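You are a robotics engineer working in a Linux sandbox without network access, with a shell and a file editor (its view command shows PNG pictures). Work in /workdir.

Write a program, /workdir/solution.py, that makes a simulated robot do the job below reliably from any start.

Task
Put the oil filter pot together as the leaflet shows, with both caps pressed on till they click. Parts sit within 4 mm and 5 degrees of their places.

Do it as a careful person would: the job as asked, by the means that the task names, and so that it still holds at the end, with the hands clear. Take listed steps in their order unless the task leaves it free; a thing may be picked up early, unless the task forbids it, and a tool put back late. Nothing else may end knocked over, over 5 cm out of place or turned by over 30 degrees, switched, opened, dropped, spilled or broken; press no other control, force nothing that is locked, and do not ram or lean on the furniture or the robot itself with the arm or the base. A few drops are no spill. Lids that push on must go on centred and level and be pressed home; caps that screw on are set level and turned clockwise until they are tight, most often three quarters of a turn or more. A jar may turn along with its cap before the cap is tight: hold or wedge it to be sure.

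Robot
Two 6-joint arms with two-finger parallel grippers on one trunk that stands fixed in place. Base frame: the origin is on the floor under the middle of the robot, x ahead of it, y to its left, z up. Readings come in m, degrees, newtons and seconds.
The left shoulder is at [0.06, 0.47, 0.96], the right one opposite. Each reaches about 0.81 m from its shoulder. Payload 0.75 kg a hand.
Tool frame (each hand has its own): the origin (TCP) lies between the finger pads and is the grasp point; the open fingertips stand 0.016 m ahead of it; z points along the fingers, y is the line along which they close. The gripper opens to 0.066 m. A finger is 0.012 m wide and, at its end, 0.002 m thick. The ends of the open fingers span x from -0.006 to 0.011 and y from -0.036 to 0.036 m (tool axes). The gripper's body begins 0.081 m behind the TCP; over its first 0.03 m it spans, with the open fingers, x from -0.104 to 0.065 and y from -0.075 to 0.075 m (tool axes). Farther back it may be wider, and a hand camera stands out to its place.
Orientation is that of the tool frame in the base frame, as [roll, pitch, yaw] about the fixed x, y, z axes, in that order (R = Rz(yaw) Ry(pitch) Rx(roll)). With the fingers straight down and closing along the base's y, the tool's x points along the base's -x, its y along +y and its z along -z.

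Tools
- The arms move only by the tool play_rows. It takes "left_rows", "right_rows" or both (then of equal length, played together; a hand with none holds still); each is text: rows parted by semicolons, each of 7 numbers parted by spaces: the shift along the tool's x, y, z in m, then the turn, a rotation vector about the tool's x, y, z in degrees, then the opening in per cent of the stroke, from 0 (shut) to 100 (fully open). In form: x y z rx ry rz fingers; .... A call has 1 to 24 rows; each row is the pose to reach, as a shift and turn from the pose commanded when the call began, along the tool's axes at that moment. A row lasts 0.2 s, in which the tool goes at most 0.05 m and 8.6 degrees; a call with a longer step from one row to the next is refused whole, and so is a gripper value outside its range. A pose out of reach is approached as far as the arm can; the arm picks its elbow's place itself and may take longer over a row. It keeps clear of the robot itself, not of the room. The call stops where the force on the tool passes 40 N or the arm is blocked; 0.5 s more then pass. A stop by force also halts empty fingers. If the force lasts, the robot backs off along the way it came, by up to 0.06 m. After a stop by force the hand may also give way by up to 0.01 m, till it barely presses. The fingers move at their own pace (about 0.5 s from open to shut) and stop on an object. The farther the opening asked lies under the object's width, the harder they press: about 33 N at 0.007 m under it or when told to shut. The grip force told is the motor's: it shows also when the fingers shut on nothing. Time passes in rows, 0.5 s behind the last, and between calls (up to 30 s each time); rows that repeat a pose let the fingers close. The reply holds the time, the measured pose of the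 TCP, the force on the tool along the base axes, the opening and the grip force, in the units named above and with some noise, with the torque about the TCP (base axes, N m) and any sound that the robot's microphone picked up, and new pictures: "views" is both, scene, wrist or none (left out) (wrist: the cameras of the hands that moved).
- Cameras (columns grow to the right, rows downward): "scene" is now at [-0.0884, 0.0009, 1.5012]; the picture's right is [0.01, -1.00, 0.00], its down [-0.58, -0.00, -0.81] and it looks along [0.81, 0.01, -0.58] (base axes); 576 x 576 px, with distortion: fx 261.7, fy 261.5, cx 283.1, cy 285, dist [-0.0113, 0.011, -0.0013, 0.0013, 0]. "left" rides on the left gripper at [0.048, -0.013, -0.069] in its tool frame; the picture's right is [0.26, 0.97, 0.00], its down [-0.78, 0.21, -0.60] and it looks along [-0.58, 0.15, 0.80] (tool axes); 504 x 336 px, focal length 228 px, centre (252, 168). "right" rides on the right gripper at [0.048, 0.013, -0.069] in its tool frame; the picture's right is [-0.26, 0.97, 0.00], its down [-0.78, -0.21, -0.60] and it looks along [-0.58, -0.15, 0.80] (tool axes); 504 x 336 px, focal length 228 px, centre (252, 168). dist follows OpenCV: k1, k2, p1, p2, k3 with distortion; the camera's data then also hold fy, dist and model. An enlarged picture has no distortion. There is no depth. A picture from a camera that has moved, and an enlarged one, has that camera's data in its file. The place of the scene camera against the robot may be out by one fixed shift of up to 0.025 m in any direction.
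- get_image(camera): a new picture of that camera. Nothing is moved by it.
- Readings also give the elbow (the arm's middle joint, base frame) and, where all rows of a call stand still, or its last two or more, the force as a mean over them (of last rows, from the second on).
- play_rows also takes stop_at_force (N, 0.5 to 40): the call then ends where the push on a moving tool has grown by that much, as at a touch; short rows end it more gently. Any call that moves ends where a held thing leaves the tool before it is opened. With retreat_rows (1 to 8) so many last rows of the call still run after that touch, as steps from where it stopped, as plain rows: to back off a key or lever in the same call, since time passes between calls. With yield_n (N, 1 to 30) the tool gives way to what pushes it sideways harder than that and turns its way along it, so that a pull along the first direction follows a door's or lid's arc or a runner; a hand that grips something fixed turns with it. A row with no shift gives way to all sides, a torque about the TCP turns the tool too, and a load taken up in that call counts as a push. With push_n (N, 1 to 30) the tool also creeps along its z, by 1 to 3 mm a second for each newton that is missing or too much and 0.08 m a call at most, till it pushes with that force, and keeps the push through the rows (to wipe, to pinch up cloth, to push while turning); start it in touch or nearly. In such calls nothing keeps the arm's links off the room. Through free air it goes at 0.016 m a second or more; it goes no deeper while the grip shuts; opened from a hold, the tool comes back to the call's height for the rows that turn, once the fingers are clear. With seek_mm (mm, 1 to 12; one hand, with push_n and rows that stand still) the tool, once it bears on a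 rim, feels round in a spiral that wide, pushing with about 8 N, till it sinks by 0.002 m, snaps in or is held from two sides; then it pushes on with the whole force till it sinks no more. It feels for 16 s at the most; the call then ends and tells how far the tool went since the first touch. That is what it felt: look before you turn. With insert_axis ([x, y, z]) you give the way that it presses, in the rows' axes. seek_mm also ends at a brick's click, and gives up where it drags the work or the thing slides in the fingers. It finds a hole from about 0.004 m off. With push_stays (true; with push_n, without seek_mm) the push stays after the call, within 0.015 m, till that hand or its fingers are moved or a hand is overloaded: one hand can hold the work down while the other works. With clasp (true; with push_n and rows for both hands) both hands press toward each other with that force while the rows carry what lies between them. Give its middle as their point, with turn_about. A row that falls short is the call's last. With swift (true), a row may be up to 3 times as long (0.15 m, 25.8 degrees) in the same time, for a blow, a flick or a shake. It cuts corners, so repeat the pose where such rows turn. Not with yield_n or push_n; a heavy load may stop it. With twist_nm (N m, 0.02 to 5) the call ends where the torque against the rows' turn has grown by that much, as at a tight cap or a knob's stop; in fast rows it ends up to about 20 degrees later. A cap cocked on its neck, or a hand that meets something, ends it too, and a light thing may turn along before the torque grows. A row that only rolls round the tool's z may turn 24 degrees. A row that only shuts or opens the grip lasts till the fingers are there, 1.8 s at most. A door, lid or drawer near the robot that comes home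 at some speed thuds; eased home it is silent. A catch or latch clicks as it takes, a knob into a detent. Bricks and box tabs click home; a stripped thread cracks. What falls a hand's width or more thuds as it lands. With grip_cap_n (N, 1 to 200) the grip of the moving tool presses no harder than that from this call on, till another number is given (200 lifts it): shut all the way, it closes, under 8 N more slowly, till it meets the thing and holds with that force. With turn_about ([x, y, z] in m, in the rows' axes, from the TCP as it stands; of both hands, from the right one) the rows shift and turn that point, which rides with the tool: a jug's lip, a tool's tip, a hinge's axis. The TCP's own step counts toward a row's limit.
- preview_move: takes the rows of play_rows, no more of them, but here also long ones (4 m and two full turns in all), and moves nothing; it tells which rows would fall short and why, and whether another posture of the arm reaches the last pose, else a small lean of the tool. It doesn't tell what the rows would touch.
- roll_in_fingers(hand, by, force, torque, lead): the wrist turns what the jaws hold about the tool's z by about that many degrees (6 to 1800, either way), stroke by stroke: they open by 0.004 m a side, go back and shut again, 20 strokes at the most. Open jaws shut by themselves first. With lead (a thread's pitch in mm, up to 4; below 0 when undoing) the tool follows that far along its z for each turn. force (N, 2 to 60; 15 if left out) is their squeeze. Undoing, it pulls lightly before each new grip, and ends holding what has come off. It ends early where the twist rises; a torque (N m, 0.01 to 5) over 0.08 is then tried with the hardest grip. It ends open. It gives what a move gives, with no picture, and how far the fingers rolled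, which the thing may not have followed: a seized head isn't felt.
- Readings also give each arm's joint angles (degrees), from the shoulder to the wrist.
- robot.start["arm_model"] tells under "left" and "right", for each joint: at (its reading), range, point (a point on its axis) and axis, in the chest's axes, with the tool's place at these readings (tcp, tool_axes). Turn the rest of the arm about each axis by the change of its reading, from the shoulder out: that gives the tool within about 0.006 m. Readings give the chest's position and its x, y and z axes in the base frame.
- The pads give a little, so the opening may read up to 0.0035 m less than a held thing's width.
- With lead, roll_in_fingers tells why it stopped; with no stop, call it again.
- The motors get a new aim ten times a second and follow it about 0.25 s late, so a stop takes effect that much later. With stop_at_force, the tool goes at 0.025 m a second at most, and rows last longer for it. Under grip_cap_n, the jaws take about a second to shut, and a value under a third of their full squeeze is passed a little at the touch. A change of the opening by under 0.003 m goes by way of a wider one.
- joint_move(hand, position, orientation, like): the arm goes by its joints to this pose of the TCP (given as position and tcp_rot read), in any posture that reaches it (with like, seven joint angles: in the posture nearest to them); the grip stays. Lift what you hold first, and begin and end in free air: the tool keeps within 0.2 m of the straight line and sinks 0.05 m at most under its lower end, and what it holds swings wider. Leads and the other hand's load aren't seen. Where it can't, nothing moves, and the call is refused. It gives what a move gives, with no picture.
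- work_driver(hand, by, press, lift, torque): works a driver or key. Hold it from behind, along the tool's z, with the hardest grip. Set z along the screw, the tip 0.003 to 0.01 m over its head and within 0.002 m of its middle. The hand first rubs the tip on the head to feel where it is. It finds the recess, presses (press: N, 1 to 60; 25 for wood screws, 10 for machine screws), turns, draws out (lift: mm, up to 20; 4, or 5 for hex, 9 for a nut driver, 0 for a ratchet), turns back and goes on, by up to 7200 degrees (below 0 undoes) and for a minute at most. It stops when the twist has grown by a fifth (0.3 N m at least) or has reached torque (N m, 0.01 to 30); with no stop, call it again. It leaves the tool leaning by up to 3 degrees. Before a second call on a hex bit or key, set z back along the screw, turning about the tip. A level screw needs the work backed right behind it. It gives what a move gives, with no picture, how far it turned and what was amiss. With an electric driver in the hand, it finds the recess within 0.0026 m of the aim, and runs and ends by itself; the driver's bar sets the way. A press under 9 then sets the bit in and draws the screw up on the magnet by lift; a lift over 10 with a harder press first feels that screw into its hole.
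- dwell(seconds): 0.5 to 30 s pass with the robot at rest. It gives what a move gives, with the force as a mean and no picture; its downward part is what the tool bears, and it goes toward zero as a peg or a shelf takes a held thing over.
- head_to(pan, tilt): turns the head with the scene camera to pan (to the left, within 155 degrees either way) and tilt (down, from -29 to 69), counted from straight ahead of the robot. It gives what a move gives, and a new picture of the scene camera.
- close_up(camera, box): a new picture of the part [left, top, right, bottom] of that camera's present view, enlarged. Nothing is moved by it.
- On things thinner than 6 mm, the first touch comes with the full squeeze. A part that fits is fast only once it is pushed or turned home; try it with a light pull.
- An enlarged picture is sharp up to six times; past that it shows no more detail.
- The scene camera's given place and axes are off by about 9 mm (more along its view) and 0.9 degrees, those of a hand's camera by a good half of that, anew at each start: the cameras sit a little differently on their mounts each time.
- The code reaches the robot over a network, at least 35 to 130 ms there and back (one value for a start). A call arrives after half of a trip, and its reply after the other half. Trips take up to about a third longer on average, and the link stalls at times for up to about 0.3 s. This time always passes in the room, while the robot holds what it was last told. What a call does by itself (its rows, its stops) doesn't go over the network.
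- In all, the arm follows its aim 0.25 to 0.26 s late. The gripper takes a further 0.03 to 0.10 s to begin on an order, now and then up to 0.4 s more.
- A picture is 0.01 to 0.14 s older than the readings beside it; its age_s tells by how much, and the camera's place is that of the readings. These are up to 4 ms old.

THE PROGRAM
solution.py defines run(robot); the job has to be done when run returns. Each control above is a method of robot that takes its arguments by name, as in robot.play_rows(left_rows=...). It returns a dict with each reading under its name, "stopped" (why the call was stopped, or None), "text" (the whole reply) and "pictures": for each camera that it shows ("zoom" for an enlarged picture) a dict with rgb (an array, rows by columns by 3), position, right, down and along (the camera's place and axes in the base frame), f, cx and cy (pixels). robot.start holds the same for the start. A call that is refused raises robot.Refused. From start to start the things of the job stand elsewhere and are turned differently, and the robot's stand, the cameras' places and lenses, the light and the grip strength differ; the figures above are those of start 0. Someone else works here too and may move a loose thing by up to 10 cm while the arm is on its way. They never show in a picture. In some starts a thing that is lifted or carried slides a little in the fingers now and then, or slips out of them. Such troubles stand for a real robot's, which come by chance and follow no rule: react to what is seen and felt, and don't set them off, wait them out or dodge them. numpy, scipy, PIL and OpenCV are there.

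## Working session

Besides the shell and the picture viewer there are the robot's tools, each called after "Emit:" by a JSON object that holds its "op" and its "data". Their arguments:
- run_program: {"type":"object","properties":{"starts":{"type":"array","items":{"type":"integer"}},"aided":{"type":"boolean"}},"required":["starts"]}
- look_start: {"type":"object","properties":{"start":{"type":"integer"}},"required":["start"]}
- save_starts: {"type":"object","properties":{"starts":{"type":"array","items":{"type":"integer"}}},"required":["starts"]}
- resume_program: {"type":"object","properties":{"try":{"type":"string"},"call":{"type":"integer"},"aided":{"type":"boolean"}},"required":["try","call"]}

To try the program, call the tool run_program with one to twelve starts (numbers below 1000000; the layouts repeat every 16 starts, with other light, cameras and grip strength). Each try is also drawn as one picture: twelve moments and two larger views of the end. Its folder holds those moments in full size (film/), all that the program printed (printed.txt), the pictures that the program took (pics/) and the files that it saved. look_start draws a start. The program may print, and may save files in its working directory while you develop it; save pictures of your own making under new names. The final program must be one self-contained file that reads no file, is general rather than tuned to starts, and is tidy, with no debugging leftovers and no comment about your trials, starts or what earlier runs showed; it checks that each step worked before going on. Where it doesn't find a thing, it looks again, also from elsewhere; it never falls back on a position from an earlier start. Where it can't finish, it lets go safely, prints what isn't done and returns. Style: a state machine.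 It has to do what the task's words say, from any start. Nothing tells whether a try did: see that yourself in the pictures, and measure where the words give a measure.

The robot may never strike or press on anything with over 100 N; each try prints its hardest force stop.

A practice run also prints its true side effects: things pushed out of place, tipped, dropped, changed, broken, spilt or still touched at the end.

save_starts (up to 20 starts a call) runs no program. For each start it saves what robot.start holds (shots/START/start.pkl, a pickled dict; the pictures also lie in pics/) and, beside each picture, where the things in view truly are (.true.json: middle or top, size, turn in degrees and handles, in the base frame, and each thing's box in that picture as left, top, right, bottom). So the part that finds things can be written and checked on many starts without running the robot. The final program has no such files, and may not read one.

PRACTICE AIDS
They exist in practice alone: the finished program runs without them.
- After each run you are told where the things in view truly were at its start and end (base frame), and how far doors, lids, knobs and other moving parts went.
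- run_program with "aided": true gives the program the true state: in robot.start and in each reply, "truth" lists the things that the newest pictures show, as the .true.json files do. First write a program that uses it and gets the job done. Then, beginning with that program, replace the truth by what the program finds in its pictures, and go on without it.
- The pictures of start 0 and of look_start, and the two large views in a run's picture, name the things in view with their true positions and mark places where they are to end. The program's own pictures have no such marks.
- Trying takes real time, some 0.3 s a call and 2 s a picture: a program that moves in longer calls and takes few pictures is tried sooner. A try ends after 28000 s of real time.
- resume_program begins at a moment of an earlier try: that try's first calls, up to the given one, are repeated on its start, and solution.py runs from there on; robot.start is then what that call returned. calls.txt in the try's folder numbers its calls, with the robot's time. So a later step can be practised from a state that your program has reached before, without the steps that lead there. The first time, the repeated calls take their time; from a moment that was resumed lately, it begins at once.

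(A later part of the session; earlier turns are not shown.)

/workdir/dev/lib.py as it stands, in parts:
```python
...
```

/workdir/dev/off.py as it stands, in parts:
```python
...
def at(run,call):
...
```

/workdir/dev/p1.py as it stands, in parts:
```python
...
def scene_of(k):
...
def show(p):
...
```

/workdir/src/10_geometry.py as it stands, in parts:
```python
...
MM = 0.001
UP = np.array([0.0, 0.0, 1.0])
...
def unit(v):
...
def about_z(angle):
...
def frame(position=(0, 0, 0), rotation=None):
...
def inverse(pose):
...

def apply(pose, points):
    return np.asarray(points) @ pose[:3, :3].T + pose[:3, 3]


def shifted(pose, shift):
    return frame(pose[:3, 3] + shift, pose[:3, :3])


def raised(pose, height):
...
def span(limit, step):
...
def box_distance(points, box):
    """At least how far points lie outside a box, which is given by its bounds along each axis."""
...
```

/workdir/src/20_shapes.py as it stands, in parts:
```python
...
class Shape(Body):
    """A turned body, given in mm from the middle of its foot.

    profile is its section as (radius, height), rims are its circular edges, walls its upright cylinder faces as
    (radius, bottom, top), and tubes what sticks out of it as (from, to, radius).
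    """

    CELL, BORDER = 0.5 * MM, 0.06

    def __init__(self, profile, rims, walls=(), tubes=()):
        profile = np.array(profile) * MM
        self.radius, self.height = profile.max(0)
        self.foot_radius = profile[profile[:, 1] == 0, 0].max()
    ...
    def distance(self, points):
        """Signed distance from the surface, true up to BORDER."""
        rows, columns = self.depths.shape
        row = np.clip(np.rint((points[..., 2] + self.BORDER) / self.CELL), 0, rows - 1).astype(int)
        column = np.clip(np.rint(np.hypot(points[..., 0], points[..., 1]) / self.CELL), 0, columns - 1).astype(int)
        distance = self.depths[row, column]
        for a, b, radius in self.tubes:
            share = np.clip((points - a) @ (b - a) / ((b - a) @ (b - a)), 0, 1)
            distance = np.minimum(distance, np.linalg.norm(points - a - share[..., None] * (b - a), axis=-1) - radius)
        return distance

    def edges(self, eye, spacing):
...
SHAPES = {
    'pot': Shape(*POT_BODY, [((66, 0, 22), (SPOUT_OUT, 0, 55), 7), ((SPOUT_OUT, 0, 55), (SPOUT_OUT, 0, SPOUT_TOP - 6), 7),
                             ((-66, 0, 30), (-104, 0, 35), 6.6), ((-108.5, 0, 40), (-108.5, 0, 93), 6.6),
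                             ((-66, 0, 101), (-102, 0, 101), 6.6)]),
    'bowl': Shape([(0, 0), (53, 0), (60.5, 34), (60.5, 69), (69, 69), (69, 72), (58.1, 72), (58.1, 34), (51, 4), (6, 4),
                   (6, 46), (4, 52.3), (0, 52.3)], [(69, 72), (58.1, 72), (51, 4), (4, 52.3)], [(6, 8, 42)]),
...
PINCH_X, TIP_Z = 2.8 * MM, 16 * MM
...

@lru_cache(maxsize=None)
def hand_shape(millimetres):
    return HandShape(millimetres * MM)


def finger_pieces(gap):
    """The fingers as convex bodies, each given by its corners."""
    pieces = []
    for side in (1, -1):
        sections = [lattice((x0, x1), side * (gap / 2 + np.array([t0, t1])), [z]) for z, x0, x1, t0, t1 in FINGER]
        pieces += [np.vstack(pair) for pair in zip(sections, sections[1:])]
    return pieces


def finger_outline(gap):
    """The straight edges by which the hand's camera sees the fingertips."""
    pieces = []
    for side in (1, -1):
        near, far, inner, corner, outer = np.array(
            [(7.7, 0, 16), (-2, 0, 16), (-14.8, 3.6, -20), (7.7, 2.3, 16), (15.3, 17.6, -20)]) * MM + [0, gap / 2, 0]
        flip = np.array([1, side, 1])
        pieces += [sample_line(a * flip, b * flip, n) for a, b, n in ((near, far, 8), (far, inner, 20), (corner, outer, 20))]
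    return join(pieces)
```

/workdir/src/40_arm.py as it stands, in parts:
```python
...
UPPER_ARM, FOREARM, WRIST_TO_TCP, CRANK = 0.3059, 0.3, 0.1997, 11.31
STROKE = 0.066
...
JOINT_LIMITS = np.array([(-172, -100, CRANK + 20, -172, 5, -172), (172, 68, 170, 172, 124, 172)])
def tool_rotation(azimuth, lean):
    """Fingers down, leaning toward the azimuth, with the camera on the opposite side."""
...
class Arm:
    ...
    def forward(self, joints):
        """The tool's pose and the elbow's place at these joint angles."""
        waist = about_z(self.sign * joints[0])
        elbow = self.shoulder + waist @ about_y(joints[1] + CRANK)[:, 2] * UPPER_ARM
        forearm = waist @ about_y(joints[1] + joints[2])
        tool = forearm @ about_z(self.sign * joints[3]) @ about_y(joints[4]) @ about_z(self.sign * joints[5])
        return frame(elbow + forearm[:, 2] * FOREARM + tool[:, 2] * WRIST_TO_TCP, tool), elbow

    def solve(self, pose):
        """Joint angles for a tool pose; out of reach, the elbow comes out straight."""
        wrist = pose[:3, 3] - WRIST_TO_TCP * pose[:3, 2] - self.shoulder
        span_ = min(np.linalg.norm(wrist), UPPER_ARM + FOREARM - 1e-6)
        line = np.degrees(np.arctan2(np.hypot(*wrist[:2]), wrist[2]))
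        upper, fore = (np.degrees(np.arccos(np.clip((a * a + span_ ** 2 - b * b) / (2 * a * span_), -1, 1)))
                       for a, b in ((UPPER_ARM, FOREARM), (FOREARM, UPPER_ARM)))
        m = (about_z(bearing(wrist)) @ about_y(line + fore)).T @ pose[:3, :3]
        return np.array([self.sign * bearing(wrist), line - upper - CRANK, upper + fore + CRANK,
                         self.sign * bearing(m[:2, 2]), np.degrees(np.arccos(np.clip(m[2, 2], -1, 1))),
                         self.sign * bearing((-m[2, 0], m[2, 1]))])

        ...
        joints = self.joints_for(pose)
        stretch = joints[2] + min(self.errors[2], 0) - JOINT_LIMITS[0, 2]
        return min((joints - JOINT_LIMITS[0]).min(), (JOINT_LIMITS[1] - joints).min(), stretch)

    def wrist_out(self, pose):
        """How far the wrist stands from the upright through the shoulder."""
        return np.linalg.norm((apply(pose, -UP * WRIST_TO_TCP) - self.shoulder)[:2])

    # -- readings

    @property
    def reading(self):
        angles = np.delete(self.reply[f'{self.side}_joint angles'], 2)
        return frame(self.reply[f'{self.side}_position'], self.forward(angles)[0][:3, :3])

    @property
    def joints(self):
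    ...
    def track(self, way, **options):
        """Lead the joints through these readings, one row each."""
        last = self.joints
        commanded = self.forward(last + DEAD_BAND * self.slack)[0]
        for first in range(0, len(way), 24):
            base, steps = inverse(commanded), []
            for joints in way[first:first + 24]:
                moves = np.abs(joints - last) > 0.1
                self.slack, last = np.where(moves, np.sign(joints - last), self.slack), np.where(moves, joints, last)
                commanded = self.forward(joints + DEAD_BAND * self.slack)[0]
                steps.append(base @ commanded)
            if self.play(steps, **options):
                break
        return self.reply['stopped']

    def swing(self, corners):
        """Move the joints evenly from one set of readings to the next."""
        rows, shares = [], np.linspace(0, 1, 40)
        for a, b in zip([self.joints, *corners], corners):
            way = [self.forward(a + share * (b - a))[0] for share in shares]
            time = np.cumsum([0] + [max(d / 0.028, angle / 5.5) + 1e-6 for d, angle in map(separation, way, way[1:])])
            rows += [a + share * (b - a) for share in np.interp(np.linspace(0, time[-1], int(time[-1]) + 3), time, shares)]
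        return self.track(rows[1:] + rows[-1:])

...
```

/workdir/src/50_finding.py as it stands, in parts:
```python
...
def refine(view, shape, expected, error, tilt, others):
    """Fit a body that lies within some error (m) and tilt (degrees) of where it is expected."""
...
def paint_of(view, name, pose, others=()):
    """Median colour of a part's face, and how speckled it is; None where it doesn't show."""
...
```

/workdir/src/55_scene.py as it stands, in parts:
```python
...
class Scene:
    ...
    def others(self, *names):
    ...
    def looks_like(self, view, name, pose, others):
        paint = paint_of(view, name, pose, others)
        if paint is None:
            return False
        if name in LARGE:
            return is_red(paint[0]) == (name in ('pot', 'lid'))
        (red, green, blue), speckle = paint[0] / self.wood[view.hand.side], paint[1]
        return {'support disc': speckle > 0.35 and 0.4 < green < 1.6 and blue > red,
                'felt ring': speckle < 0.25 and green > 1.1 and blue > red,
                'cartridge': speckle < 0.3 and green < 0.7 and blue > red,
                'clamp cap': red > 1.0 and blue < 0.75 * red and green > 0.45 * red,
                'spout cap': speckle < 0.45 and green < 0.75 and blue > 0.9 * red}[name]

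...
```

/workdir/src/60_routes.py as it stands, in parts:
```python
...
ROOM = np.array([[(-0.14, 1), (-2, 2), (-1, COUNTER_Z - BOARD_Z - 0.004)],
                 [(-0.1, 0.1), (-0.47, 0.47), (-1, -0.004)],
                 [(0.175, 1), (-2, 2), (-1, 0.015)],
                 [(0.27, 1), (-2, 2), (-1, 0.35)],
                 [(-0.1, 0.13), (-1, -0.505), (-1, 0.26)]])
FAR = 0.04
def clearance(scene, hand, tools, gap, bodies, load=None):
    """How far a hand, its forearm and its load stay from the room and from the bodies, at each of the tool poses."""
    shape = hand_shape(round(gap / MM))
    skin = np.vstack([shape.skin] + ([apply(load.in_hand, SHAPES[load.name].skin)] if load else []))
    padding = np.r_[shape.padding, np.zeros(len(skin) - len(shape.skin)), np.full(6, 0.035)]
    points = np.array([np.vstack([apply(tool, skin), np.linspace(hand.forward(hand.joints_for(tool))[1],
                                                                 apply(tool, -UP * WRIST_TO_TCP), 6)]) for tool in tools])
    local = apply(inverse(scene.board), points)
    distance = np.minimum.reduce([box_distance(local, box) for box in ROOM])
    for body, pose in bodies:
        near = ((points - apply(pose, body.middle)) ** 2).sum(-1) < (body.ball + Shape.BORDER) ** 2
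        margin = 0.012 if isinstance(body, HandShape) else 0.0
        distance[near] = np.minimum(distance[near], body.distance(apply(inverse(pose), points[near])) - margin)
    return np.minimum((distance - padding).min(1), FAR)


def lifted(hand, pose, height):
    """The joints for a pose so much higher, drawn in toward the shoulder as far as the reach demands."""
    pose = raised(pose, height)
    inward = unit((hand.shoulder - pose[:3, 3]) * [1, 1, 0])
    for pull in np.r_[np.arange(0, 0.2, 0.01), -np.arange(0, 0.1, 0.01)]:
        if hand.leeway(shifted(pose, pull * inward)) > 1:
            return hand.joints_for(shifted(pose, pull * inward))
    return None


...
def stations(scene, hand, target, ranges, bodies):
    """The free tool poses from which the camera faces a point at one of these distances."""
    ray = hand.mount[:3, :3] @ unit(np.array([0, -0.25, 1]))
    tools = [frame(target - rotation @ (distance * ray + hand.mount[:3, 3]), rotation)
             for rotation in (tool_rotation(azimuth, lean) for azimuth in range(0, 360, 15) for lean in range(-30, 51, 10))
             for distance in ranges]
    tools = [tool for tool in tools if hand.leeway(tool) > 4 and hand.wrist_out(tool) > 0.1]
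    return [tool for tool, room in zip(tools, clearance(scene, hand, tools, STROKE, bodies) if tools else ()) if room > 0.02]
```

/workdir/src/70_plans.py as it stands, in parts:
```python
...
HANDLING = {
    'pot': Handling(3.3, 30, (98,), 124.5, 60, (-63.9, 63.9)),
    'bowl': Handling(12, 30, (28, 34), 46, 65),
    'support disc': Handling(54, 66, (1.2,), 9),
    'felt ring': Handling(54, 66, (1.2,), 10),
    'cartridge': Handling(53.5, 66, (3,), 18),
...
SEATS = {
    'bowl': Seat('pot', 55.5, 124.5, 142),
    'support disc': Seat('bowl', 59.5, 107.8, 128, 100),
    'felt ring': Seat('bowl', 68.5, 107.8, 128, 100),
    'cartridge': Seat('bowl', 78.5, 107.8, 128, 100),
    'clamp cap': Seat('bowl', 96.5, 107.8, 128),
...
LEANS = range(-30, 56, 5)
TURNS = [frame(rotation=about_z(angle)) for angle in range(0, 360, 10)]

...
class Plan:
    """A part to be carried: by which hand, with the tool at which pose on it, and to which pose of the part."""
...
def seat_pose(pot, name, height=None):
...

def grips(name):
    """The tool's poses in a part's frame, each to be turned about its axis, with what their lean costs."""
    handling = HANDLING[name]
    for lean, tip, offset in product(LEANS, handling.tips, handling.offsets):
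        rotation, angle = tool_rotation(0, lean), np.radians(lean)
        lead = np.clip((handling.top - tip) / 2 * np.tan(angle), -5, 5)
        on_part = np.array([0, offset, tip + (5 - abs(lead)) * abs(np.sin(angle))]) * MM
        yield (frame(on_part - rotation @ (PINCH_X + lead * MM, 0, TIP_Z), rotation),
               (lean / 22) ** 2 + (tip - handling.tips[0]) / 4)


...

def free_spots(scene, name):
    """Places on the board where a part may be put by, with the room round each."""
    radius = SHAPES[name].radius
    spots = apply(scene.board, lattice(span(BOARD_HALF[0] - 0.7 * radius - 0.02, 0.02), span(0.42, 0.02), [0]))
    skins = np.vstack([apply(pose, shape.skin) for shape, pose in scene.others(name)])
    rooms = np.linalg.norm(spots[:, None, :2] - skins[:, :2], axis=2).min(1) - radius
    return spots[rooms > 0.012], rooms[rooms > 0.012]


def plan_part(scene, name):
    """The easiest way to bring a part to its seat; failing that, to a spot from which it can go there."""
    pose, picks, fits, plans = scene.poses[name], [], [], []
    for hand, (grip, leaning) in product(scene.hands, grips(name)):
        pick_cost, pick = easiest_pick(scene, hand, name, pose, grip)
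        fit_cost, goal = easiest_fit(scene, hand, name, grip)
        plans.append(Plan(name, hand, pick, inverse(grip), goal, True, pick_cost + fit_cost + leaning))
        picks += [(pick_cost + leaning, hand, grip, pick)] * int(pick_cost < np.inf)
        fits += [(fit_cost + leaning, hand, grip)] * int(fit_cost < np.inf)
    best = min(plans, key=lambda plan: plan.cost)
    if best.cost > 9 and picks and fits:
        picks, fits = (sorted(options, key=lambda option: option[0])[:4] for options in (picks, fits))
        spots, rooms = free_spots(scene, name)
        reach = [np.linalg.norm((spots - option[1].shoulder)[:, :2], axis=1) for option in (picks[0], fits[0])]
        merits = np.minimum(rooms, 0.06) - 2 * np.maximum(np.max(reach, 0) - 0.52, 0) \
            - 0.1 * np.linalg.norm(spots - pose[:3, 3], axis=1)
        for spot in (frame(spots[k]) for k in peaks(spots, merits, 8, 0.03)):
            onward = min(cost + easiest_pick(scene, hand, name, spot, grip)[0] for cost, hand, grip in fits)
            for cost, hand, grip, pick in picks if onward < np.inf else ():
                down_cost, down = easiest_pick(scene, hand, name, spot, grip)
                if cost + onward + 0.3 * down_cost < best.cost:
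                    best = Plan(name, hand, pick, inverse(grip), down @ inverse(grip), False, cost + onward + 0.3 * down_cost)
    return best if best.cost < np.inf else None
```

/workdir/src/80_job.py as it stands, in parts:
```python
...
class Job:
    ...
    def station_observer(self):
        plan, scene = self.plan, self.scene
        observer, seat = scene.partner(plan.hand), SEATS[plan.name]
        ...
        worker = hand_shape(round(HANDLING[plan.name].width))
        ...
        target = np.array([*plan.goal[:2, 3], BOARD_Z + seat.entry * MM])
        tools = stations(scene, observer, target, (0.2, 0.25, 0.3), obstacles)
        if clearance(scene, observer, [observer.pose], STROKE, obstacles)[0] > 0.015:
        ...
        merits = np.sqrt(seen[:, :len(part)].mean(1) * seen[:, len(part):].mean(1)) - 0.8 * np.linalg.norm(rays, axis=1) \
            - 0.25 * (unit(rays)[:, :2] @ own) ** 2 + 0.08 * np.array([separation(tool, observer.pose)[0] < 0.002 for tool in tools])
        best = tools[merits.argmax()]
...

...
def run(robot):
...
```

```bash
cd /workdir && python3 - <<'E'
s=open('src/55_scene.py').read()
s=s.replace("speckle > 0.35 and 0.4 < green < 1.6 and blue > red","speckle > 0.4 and blue > red")
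open('src/55_scene.py','w').write(s)

s=open('src/40_arm.py').read()
a=s.index('    def solve(self'); b=s.index('    # -- readings')
s=s[:a]+'''    def solve(self, poses):
        """Joint angles for tool poses; out of reach, the elbow comes out straight."""
        x, y, z = np.moveaxis(self.wrist(poses) - self.shoulder, -1, 0)
        length = np.minimum(np.sqrt(x * x + y * y + z * z), UPPER_ARM + FOREARM - 1e-6)
        waist, line = np.arctan2(y, x), np.arctan2(np.hypot(x, y), z)
        upper, fore = (np.arccos(np.clip((a * a + length ** 2 - b * b) / (2 * a * length), -1, 1))
                       for a, b in ((UPPER_ARM, FOREARM), (FOREARM, UPPER_ARM)))
        ahead, side, up = np.moveaxis(poses[..., :3, :3], (-2, -1), (0, 1))
        ahead, side = np.cos(waist) * ahead + np.sin(waist) * side, np.cos(waist) * side - np.sin(waist) * ahead
        c, s = np.cos(line + fore), np.sin(line + fore)
        across, along = c * ahead - s * up, s * ahead + c * up
        angles = np.stack([self.sign * waist, line - upper, upper + fore, self.sign * np.arctan2(side[2], across[2]),
                           np.arccos(np.clip(along[2], -1, 1)), self.sign * np.arctan2(along[1], -along[0])], -1)
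        return np.degrees(angles) + [0, -CRANK, CRANK, 0, 0, 0]

    @staticmethod
    def wrist(poses):
        return poses[..., :3, 3] - WRIST_TO_TCP * poses[..., :3, 2]

    def elbow(self, poses):
        waist, shoulder = np.radians(self.solve(poses)[..., :2] * [self.sign, 1] + [0, CRANK]).T
        upper = np.stack([np.sin(shoulder) * np.cos(waist), np.sin(shoulder) * np.sin(waist), np.cos(shoulder)], -1)
        return self.shoulder + UPPER_ARM * upper

    def true_pose(self, joints, errors=None):
        errors = self.errors if errors is None else errors
        return shifted(self.forward(joints + errors[:6]), errors[6:])

    def joints_for(self, poses):
        """The joint readings at which the tool truly has these poses."""
        return self.solve(shifted(poses, -self.errors[6:])) - self.errors[:6]

    def leeway(self, poses):
        """How many degrees the joints stay inside their limits at these poses; none with the wrist over the shoulder."""
        joints = self.joints_for(poses)
        stretch = joints[..., 2] + min(self.errors[2], 0) - JOINT_LIMITS[0, 2]
        out = np.linalg.norm((self.wrist(poses) - self.shoulder)[..., :2], axis=-1)
        return np.minimum.reduce([(joints - JOINT_LIMITS[0]).min(-1), (JOINT_LIMITS[1] - joints).min(-1), stretch,
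                                  (out - 0.08) * 300])

'''+s[b:]
s=s.replace('''"""The tool's pose and the elbow's place at these joint angles."""''','''"""The tool's pose at these joint angles."""''').replace("WRIST_TO_TCP, tool), elbow","WRIST_TO_TCP, tool)")
import re
s=s.replace("self.forward(angles)[0][:3, :3]","self.forward(angles)[:3, :3]").replace("self.slack)[0]","self.slack)").replace("self.forward(a + share * (b - a))[0]","self.forward(a + share * (b - a))")
s=s.replace("d / 0.028, angle / 5.5","d / 0.033, angle / 6")
open('src/40_arm.py','w').write(s)

s=open('src/10_geometry.py').read()
s=s.replace('''def shifted(pose, shift):
    return frame(pose[:3, 3] + shift, pose[:3, :3])
''','''def shifted(poses, shift):
    poses = np.array(poses)
    poses[..., :3, 3] += shift
    return poses
''')
s=s.replace('''def apply(pose, points):
    return np.asarray(points) @ pose[:3, :3].T + pose[:3, 3]
''','''def apply(pose, points):
    return np.asarray(points) @ pose[:3, :3].T + pose[:3, 3]


def apply_each(poses, points):
    return points @ poses[:, :3, :3].transpose(0, 2, 1) + poses[:, None, :3, 3]
''')
open('src/10_geometry.py','w').write(s)

s=open('src/60_routes.py').read()
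a=s.index("    points = np.array([np.vstack([apply(tool, skin)"); b=s.index('def lifted')
s=s[:a]+'''    tools = np.asarray(tools)
    points = np.hstack([apply_each(tools, skin), np.linspace(hand.elbow(tools), hand.wrist(tools), 6, axis=1)])
    low, high = points.min((0, 1)), points.max((0, 1))
    local = apply(inverse(scene.board), points).astype(np.float32)
    distance = np.minimum.reduce([box_distance(local, box) for box in ROOM])
    for body, pose in bodies:
        middle, reach = apply(pose, body.middle), body.ball + Shape.BORDER
        if box_distance(middle, zip(low, high)) < reach:
            near = np.nonzero(np.abs(points[..., 2] - middle[2]) < reach)
            inside = apply(inverse(pose), points[near])
            margin = 0.012 if isinstance(body, HandShape) else 0.0
            distance[near] = np.minimum(distance[near], body.distance(inside) - margin)
    return np.minimum((distance - padding).min(1), FAR)


'''+s[b:]
s=s.replace('''    for pull in np.r_[np.arange(0, 0.2, 0.01), -np.arange(0, 0.1, 0.01)]:
        if hand.leeway(shifted(pose, pull * inward)) > 1:
            return hand.joints_for(shifted(pose, pull * inward))
    return None
''','''    poses = np.array([shifted(pose, pull * inward) for pull in sorted(span(0.2, 0.01), key=abs)])
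    poses = poses[hand.leeway(poses) > 1]
    return hand.joints_for(poses[0]) if len(poses) else None
''')
s=s.replace('''    tools = [tool for tool in tools if hand.leeway(tool) > 4 and hand.wrist_out(tool) > 0.1]
    return [tool for tool, room in zip(tools, clearance(scene, hand, tools, STROKE, bodies) if tools else ()) if room > 0.02]
''','''    tools = np.array(tools)[hand.leeway(np.array(tools)) > 4]
    return list(tools[clearance(scene, hand, tools, STROKE, bodies) > 0.02]) if len(tools) else []
''')
open('src/60_routes.py','w').write(s)

s=open('src/20_shapes.py').read()
s=s.replace('''        for a, b, radius in self.tubes:
            share = np.clip((points - a) @ (b - a) / ((b - a) @ (b - a)), 0, 1)
            distance = np.minimum(distance, np.linalg.norm(points - a - share[..., None] * (b - a), axis=-1) - radius)
        return distance
''','''        if self.tubes:
            near = (np.abs(points[..., 1]) < self.BORDER) & (np.abs(points[..., 0]) < self.extent + self.BORDER)
            x, y, z = points[near].T
            for (x0, _, z0), (x1, _, z1), radius in self.tubes:
                share = np.clip(((x - x0) * (x1 - x0) + (z - z0) * (z1 - z0)) / ((x1 - x0) ** 2 + (z1 - z0) ** 2), 0, 1)
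                away = np.sqrt((x - x0 - share * (x1 - x0)) ** 2 + y * y + (z - z0 - share * (z1 - z0)) ** 2)
                distance[near] = np.minimum(distance[near], away - radius)
        return distance
''').replace("what sticks out of it as (from, to, radius).","what sticks out of it in its x-z plane as (from, to, radius).")
open('src/20_shapes.py','w').write(s)

s=open('src/70_plans.py').read()
s=s.replace("TURNS = [frame(rotation=about_z(angle)) for angle in range(0, 360, 10)]","TURNS = np.array([frame(rotation=about_z(angle)) for angle in range(0, 360, 10)])")
a=s.index('def grips(name)'); b=s.index('def free_spots')
s=s[:a]+'''@lru_cache(maxsize=None)
def grips(name):
    """The tool's poses in a part's frame, each to be turned about its axis, with what their lean costs."""
    handling, found = HANDLING[name], []
    for lean, tip, offset in product(LEANS, handling.tips, handling.offsets):
        rotation, angle = tool_rotation(0, lean), np.radians(lean)
        lead = np.clip((handling.top - tip) / 2 * np.tan(angle), -5, 5)
        on_part = np.array([0, offset, tip + (5 - abs(lead)) * abs(np.sin(angle))]) * MM
        found.append((frame(on_part - rotation @ (PINCH_X + lead * MM, 0, TIP_Z), rotation),
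                      ((lean - 2) / 22) ** 2 + (tip - handling.tips[0]) / 4))
    return sorted(found, key=lambda option: option[1])


def backed_off(tools, name, share=1.0):
    return shifted(tools, unit(UP - tools[..., :3, 2]) * HANDLING[name].back_off * MM * share)


def strain(scene, hand, stages, gap, bodies):
    """What each of some short ways of the tool costs in reach and in room; infinite where it can't be done.

    stages holds the tool poses of all the ways, first at their lower ends and last at their upper ones.
    """
    leeways = np.minimum(hand.leeway(stages[0]), hand.leeway(stages[-1]))
    costs = np.where(leeways > 2, np.maximum(1 - leeways / 14, 0) * 3, np.inf)
    for index, tools in enumerate(stages):
        able = costs < np.inf
        if able.any():
            rooms = clearance(scene, hand, tools[able], gap, bodies)
            cramped = np.maximum((0.01 + 0.004 * index) - rooms, 0) / (0.005 + 0.006 * index)
            costs[able] += np.where(rooms > 3 * MM, cramped, np.inf)
    return costs


def pick_costs(scene, hand, name, pose, tools):
    return strain(scene, hand, [backed_off(tools, name, share) for share in (0, 0.45, 1)], HANDLING[name].opening * MM,
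                  scene.others(name) + [(SHAPES[name], pose)])


def easiest_pick(scene, hand, name, pose, grip):
    tools = pose @ TURNS @ grip
    costs = pick_costs(scene, hand, name, pose, tools)
    return costs.min(), tools[costs.argmin()]


def easiest_fit(scene, hand, name, grip):
    """The cost of bringing a part to its seat with this grip, and the part's pose where it is let go."""
    seat, pot, gap = SEATS[name], scene.poses['pot'], (HANDLING[name].width + 8) * MM
    earlier = list(SEATS)[:list(SEATS).index(name)]
    bodies = scene.others(*earlier, name) + [(SHAPES[other], seat_pose(pot, other)) for other in earlier]
    height = seat.home
    if seat.release:
        heights = np.r_[np.arange(seat.home + 3, seat.release, 3), seat.release]
        skin = apply(grip, hand_shape(round(gap / MM)).skin)
        rooms = [SHAPES['bowl'].distance(skin + UP * (h - SEATS['bowl'].home) * MM).min() for h in heights]
        height = next((h for h, room in zip(heights, rooms) if room > 3.5 * MM), seat.release)
    poses = seat_pose(pot, name, height) @ TURNS
    stages = [raised(poses @ grip, share * (seat.approach - height) * MM) for share in (0, 0.45, 1)]
    costs = strain(scene, hand, stages, gap, bodies)
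    return costs.min() + (height - seat.home) / 25, poses[costs.argmin()]


'''+s[b:]
a=s.index("    pose, picks, fits, plans = scene.poses[name]"); b=s.index("        picks, fits = (sorted")
s=s[:a]+'''    pose, picks, fits = scene.poses[name], [], []
    best = Plan(name, None, None, None, None, False, np.inf)
    for (grip, leaning), hand in product(grips(name), scene.hands):
        if leaning + 1.5 > best.cost < 9:
            break
        pick_cost, pick = easiest_pick(scene, hand, name, pose, grip)
        fit_cost, goal = easiest_fit(scene, hand, name, grip)
        if pick_cost + fit_cost + leaning < best.cost:
            best = Plan(name, hand, pick, inverse(grip), goal, True, pick_cost + fit_cost + leaning)
        picks += [(pick_cost + leaning, hand, grip, pick)] * int(pick_cost < np.inf)
        fits += [(fit_cost + leaning, hand, grip)] * int(fit_cost < np.inf)
    if best.cost > 9 and picks and fits:
'''+s[b:]
open('src/70_plans.py','w').write(s)
s=open('src/80_job.py').read()
s=s.replace("(0.2, 0.25, 0.3), obstacles)","(0.2, 0.24, 0.28, 0.32, 0.36), obstacles)")
s=s.replace("- 0.25 * (unit(rays)[:, :2] @ own) ** 2 +","- 0.25 * (unit(rays)[:, :2] @ own) ** 2 - 1.5 * (unit(rays)[:, 2] + 0.62) ** 2 +")
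open('src/80_job.py','w').write(s)
E
cd dev; python3 - <<'E'
from p1 import *
S=scene_of(11); h=S.hands[0]; rng=np.random.default_rng(0)
q=rng.uniform(JOINT_LIMITS[0]*.3+JOINT_LIMITS[1]*0, JOINT_LIMITS[1]*.6,(5,6)); P=np.array([h.forward(x) for x in q]); print((h.solve(P)-q).round(3), h.solve(P[0])-q[0])
import cProfile,pstats
cProfile.run("for n in SEATS: print(n,show(plan_part(S,n))); S.poses[n]=seat_pose(S.poses['pot'],n)",'/tmp/prof'); pstats.Stats('/tmp/prof').sort_stats('tottime').print_stats(8)
E
```

```text
[[-0.  0. -0. -0. -0.  0.]
 [-0. -0. -0. -0.  0.  0.]
 [ 0. -0.  0.  0.  0. -0.]
 [ 0.  0. -0. -0. -0.  0.]
 [ 0. -0.  0.  0. -0.  0.]] [-0.  0. -0. -0. -0.  0.]
bowl l 10 c0.4
support disc l 0 c3.3 z84
felt ring l 0 c3.0 z84
cartridge l 10 c2.7 z88
clamp cap l 5 c2.0
strainer l 30 c3.6
lid r 55 c7.1
spout cap l 0 c1.3
Wed Dec 23 06:22:10 2026    /tmp/prof

         327914 function calls (327906 primitive calls) in 3.858 seconds

   Ordered by: internal time
   List reduced from 147 to 8 due to restriction <8>

   ncalls  tottime  percall  cumtime  percall filename:lineno(function)
    14325    0.701    0.000    0.701    0.000 {method 'reduce' of 'numpy.ufunc' objects}
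     2996    0.681    0.000    0.807    0.000 /workdir/src/20_shapes.py:51(distance)
      492    0.624    0.001    3.530    0.007 /workdir/src/60_routes.py:15(clearance)
     7007    0.452    0.000    0.454    0.000 /workdir/src/10_geometry.py:75(apply)
     6699    0.356    0.000    0.488    0.000 /workdir/src/10_geometry.py:128(box_distance)
     2258    0.141    0.000    0.141    0.000 {method 'nonzero' of 'numpy.ndarray' objects}
      492    0.133    0.000    0.134    0.000 /workdir/src/10_geometry.py:79(apply_each)
     1148    0.107    0.000    0.246    0.000 /workdir/src/40_arm.py:42(solve)
```

```bash
cd /workdir && dev/mk.sh -r 013 50:choose
```

```text
resume (50, 'choose')
```

Emit:
{"op": "resume_program", "data": {"try": "013_start11", "call": 50}}

```text
start 11: the program crashed; ended at 195 s after 51 calls; force stops 0; side effects: none; picture: runs/014_start11/film.png
truly, at the start (base frame, m): oil filter pot middle [0.403, 0.116, 0.988], turned -90.0 degrees; filter bowl middle [0.337, 0.531, 0.962], turned -3.0 degrees; support disc middle [0.428, 0.299, 0.93], turned 149.0 degrees; felt filter ring middle [0.438, 0.384, 0.931], turned -90.0 degrees; charcoal cartridge middle [0.338, 0.384, 0.935], turned -90.0 degrees; mesh strainer middle [0.387, -0.099, 0.941], turned -90.0 degrees; oil pot lid middle [0.386, -0.271, 0.951], turned -90.0 degrees; clamp cap middle [0.523, 0.408, 0.921], turned -98.0 degrees; spout cap middle [0.276, 0.296, 0.923], turned 2.0 degrees; oil pot leaflet middle [0.41, -0.628, 1.047], turned -87.0 degrees; oil pot board middle [0.388, 0.119, 0.92], turned -90.0 degrees; sheet of paper towel middle [0.605, -0.46, 0.914], its own corners [[0.53, -0.32, 0.914], [0.53, -0.6, 0.914], [0.68, -0.6, 0.914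], [0.68, -0.32, 0.915]], 100% lying open; tongs middle [0.6, 0.245, 0.929], turned -86.0 degrees; deep fryer heat dial middle [0.698, -0.565, 1.004], turned to 270.0 degrees (shut 270.0, open 0.0); corner drawer middle [0.477, -0.609, 0.772], slid to 0.0 (shut 0.0, open 0.38)
truly, at the end (base frame, m): oil filter pot middle [0.403, 0.116, 0.988], turned -90.0 degrees; filter bowl middle [0.404, 0.118, 1.018], turned 155.0 degrees; support disc middle [0.404, 0.119, 0.99], turned 118.0 degrees; felt filter ring middle [0.403, 0.118, 1.0], turned 178.0 degrees; charcoal cartridge middle [0.338, 0.384, 0.935], turned -90.0 degrees; mesh strainer middle [0.387, -0.099, 0.941], turned -90.0 degrees; oil pot lid middle [0.386, -0.271, 0.951], turned -90.0 degrees; clamp cap middle [0.523, 0.408, 0.921], turned -98.0 degrees; spout cap middle [0.276, 0.296, 0.923], turned 2.0 degrees; utensil drawer middle [0.477, 0.382, 0.772], slid to 0.0 (shut 0.0, open 0.38); oil pot board middle [0.388, 0.119, 0.92], turned -90.0 degrees; tongs middle [0.6, 0.245, 0.929], turned -86.0 degrees; fork middle [0.595, 0.525, 0.925], turned 78.0 degrees; skimmer middle [0.59, -0.1, 0.923], turned -92.0 degrees
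truly, parts that move: deep fryer heat dial turns from 270 (shut) to 0 (open) degrees: 270 at the start, 270 to 270 on the way, 270 at the end; corner drawer slides from 0 (shut) to 380 (open) mm: 0 at the start, 0 to 0 on the way, 0 at the end; utensil drawer slides from 0 (shut) to 380 (open) mm: 0 at the start, 0 to 0 on the way, 0 at the end; middle drawer slides from 0 (shut) to 380 (open) mm: 0 at the start, 0 to 0 on the way, 0 at the end
Traceback (most recent call last):
  File "solution.py", line 1635, in run
    state = getattr(job, state)()
  File "solution.py", line 1485, in approach
    fit = refine(view, BODIES[name], fits[0].pose, 0.004, 1.5, scene.before(view, name))
                                     ~~~~^^^
IndexError: list index out of range
```

```bash
cd /workdir; cat runs/014*/notes.txt | cut -c1-200
```

```text
50 == choose 0s cpu 1
50 PLAN support disc left True 3.6
50 == approach 1s cpu 1
50 travel left 2 7
53 seen [(0.75, 1.0, array([-2.2,  1.9,  0.1,  1.1,  1.9]))]
53 refined 0.75 [-2.2  1.9  0.1  1.1  1.9]
53 == grasp 11s cpu 2
57 down None [-0.1 -0.7 -1. ] [-0.4  0.   2.5]
58 gap 0.0529 [ 0.1 -0.7 -1.3]
59 lifted 0.0529 None
59 == carry 22s cpu 2
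59 observer 44 0.25 [ 0.17  0.14 -0.17]
59 travel right 1 21
60 travel left 2 -3
61 == align 36s cpu 3
62    left support disc sup 0.82 seen 0.84 [-0.1  0.3 -0.  -0.2  0.1]
62    left bowl sup 0.93 seen 0.47 [ 1.3 -1.6 -1.7 -0.   0.4]
63    right support disc sup 0.86 seen 0.56 [-2.2  2.8  4.6  0.3  0.2]
63    right bowl sup 0.82 seen 0.77 [1.6 2.4 1.1 0.1 0.1]
63 align [ -2.3  -1.1 -12. ] 0.8
65    left support disc sup 0.85 seen 0.84 [-0.1 -0.  -0.5 -0.2  0. ]
65    left bowl sup 0.91 seen 0.43 [-0.3  0.1 -0.4 -0.   0.1]
66    right support disc sup 0.87 seen 0.52 [ 2.   4.6  1.8  0.7 -0.7]
66    right bowl sup 0.81 seen 0.64 [ 0.2  3.9  2.9  0.1 -0.1]
66 align [-0.8  0.1 -0.2] 0.6
66 == insert 52s cpu 5
67 off [ 0.2 -0.7  0.8]
68 inserted None 82.7 83.50000000000001 [ 6.5 -6.5  1.8] None [ 0.3  1.5 -0.8]
68 == release 65s cpu 5
73 == choose 76s cpu 6
73 PLAN felt ring left True 3.2
73 == approach 77s cpu 6
73 travel left 2 -7
76 seen [(0.82, 1.0, array([-0.8,  1.2,  0.3, -0.4, -1.4]))]
76 refined 0.82 [-0.8  1.2  0.3 -0.4 -1.4]
76 == grasp 93s cpu 7
81 down None [-0.4  0.7 -0.4] [0.  0.7 0.8]
82 gap 0.0529 [-0.1 -0.3 -0.9]
83 lifted 0.0529 None
83 == carry 113s cpu 7
83 observer 44 0.32 [ 0.18  0.13 -0.17]
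83 travel left 2 -5
85 == align 127s cpu 8
86    left felt ring sup 0.80 seen 0.83 [-0.  -0.1 -0.  -0.3  0.4]
86    left bowl sup 0.93 seen 0.48 [ 1.4 -1.5 -1.8 -0.1  0.4]
87    right felt ring sup 0.82 seen 0.59 [-2.7  1.1  5.7 -0.1  0.3]
87    right bowl sup 0.81 seen 0.74 [2.  2.1 1.2 0.1 0.1]
87 align [  2.2   0.3 -11. ] 0.9
90    left felt ring sup 0.80 seen 0.83 [-0.4 -0.   0.1 -0.  -0.1]
90    left bowl sup 0.93 seen 0.44 [-0.5 -0.   0.  -0.   0. ]
91    right felt ring sup 0.79 seen 0.57 [-0.5  2.4  4.2  0.4 -0.7]
91    right bowl sup 0.79 seen 0.63 [ 0.4  3.4  3.3  0.1 -0.2]
91 align [-0.3  0.3  0.9] 0.2
91 == insert 145s cpu 10
92 off [-0.  -0.3  1.2]
93 inserted None 83.6 83.50000000000001 [ 6.5 -6.3  2.5] None [-0.9  0.4  0.1]
93 == release 154s cpu 10
98 == choose 165s cpu 10
98 PLAN cartridge left True 2.9
98 == approach 165s cpu 11
98 travel left 2 -7
101 seen []
101 Traceback (most recent call last):
  File "solution.py", line 1635, in run
    state = getattr(job, state)()
  File "solution.py", line 1485, in approach
    fit = refine(view, BODIES[name], fits[0].pose, 0.004, 1.5, scene.before(view, name))
                                     ~~~~^^^
IndexError: list index out of range
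```

```bash
cd /workdir/dev; python3 sk.py 014 51 101 4 450; python3 - <<'E'
from off import *
job,v=at('014',101); S=job.scene; n='cartridge'
f=refine(v,SHAPES[n],S.poses[n],.008,2,[]); p=paint_of(v,n,f.pose); print(f.support,f.seen,p[0]/S.wood['left'],p[1],(f.pose-S.poses[n])[:3,3],S.wood)
E
```

```text
15
0.4180891646763625 1.0 [0.32116788 0.3697479  0.48      ] 0.0811611374407584 [-0.00098112  0.00242113  0.00188469] {'left': array([137., 119., 100.]), 'right': array([145. , 123. , 100.5])}
```

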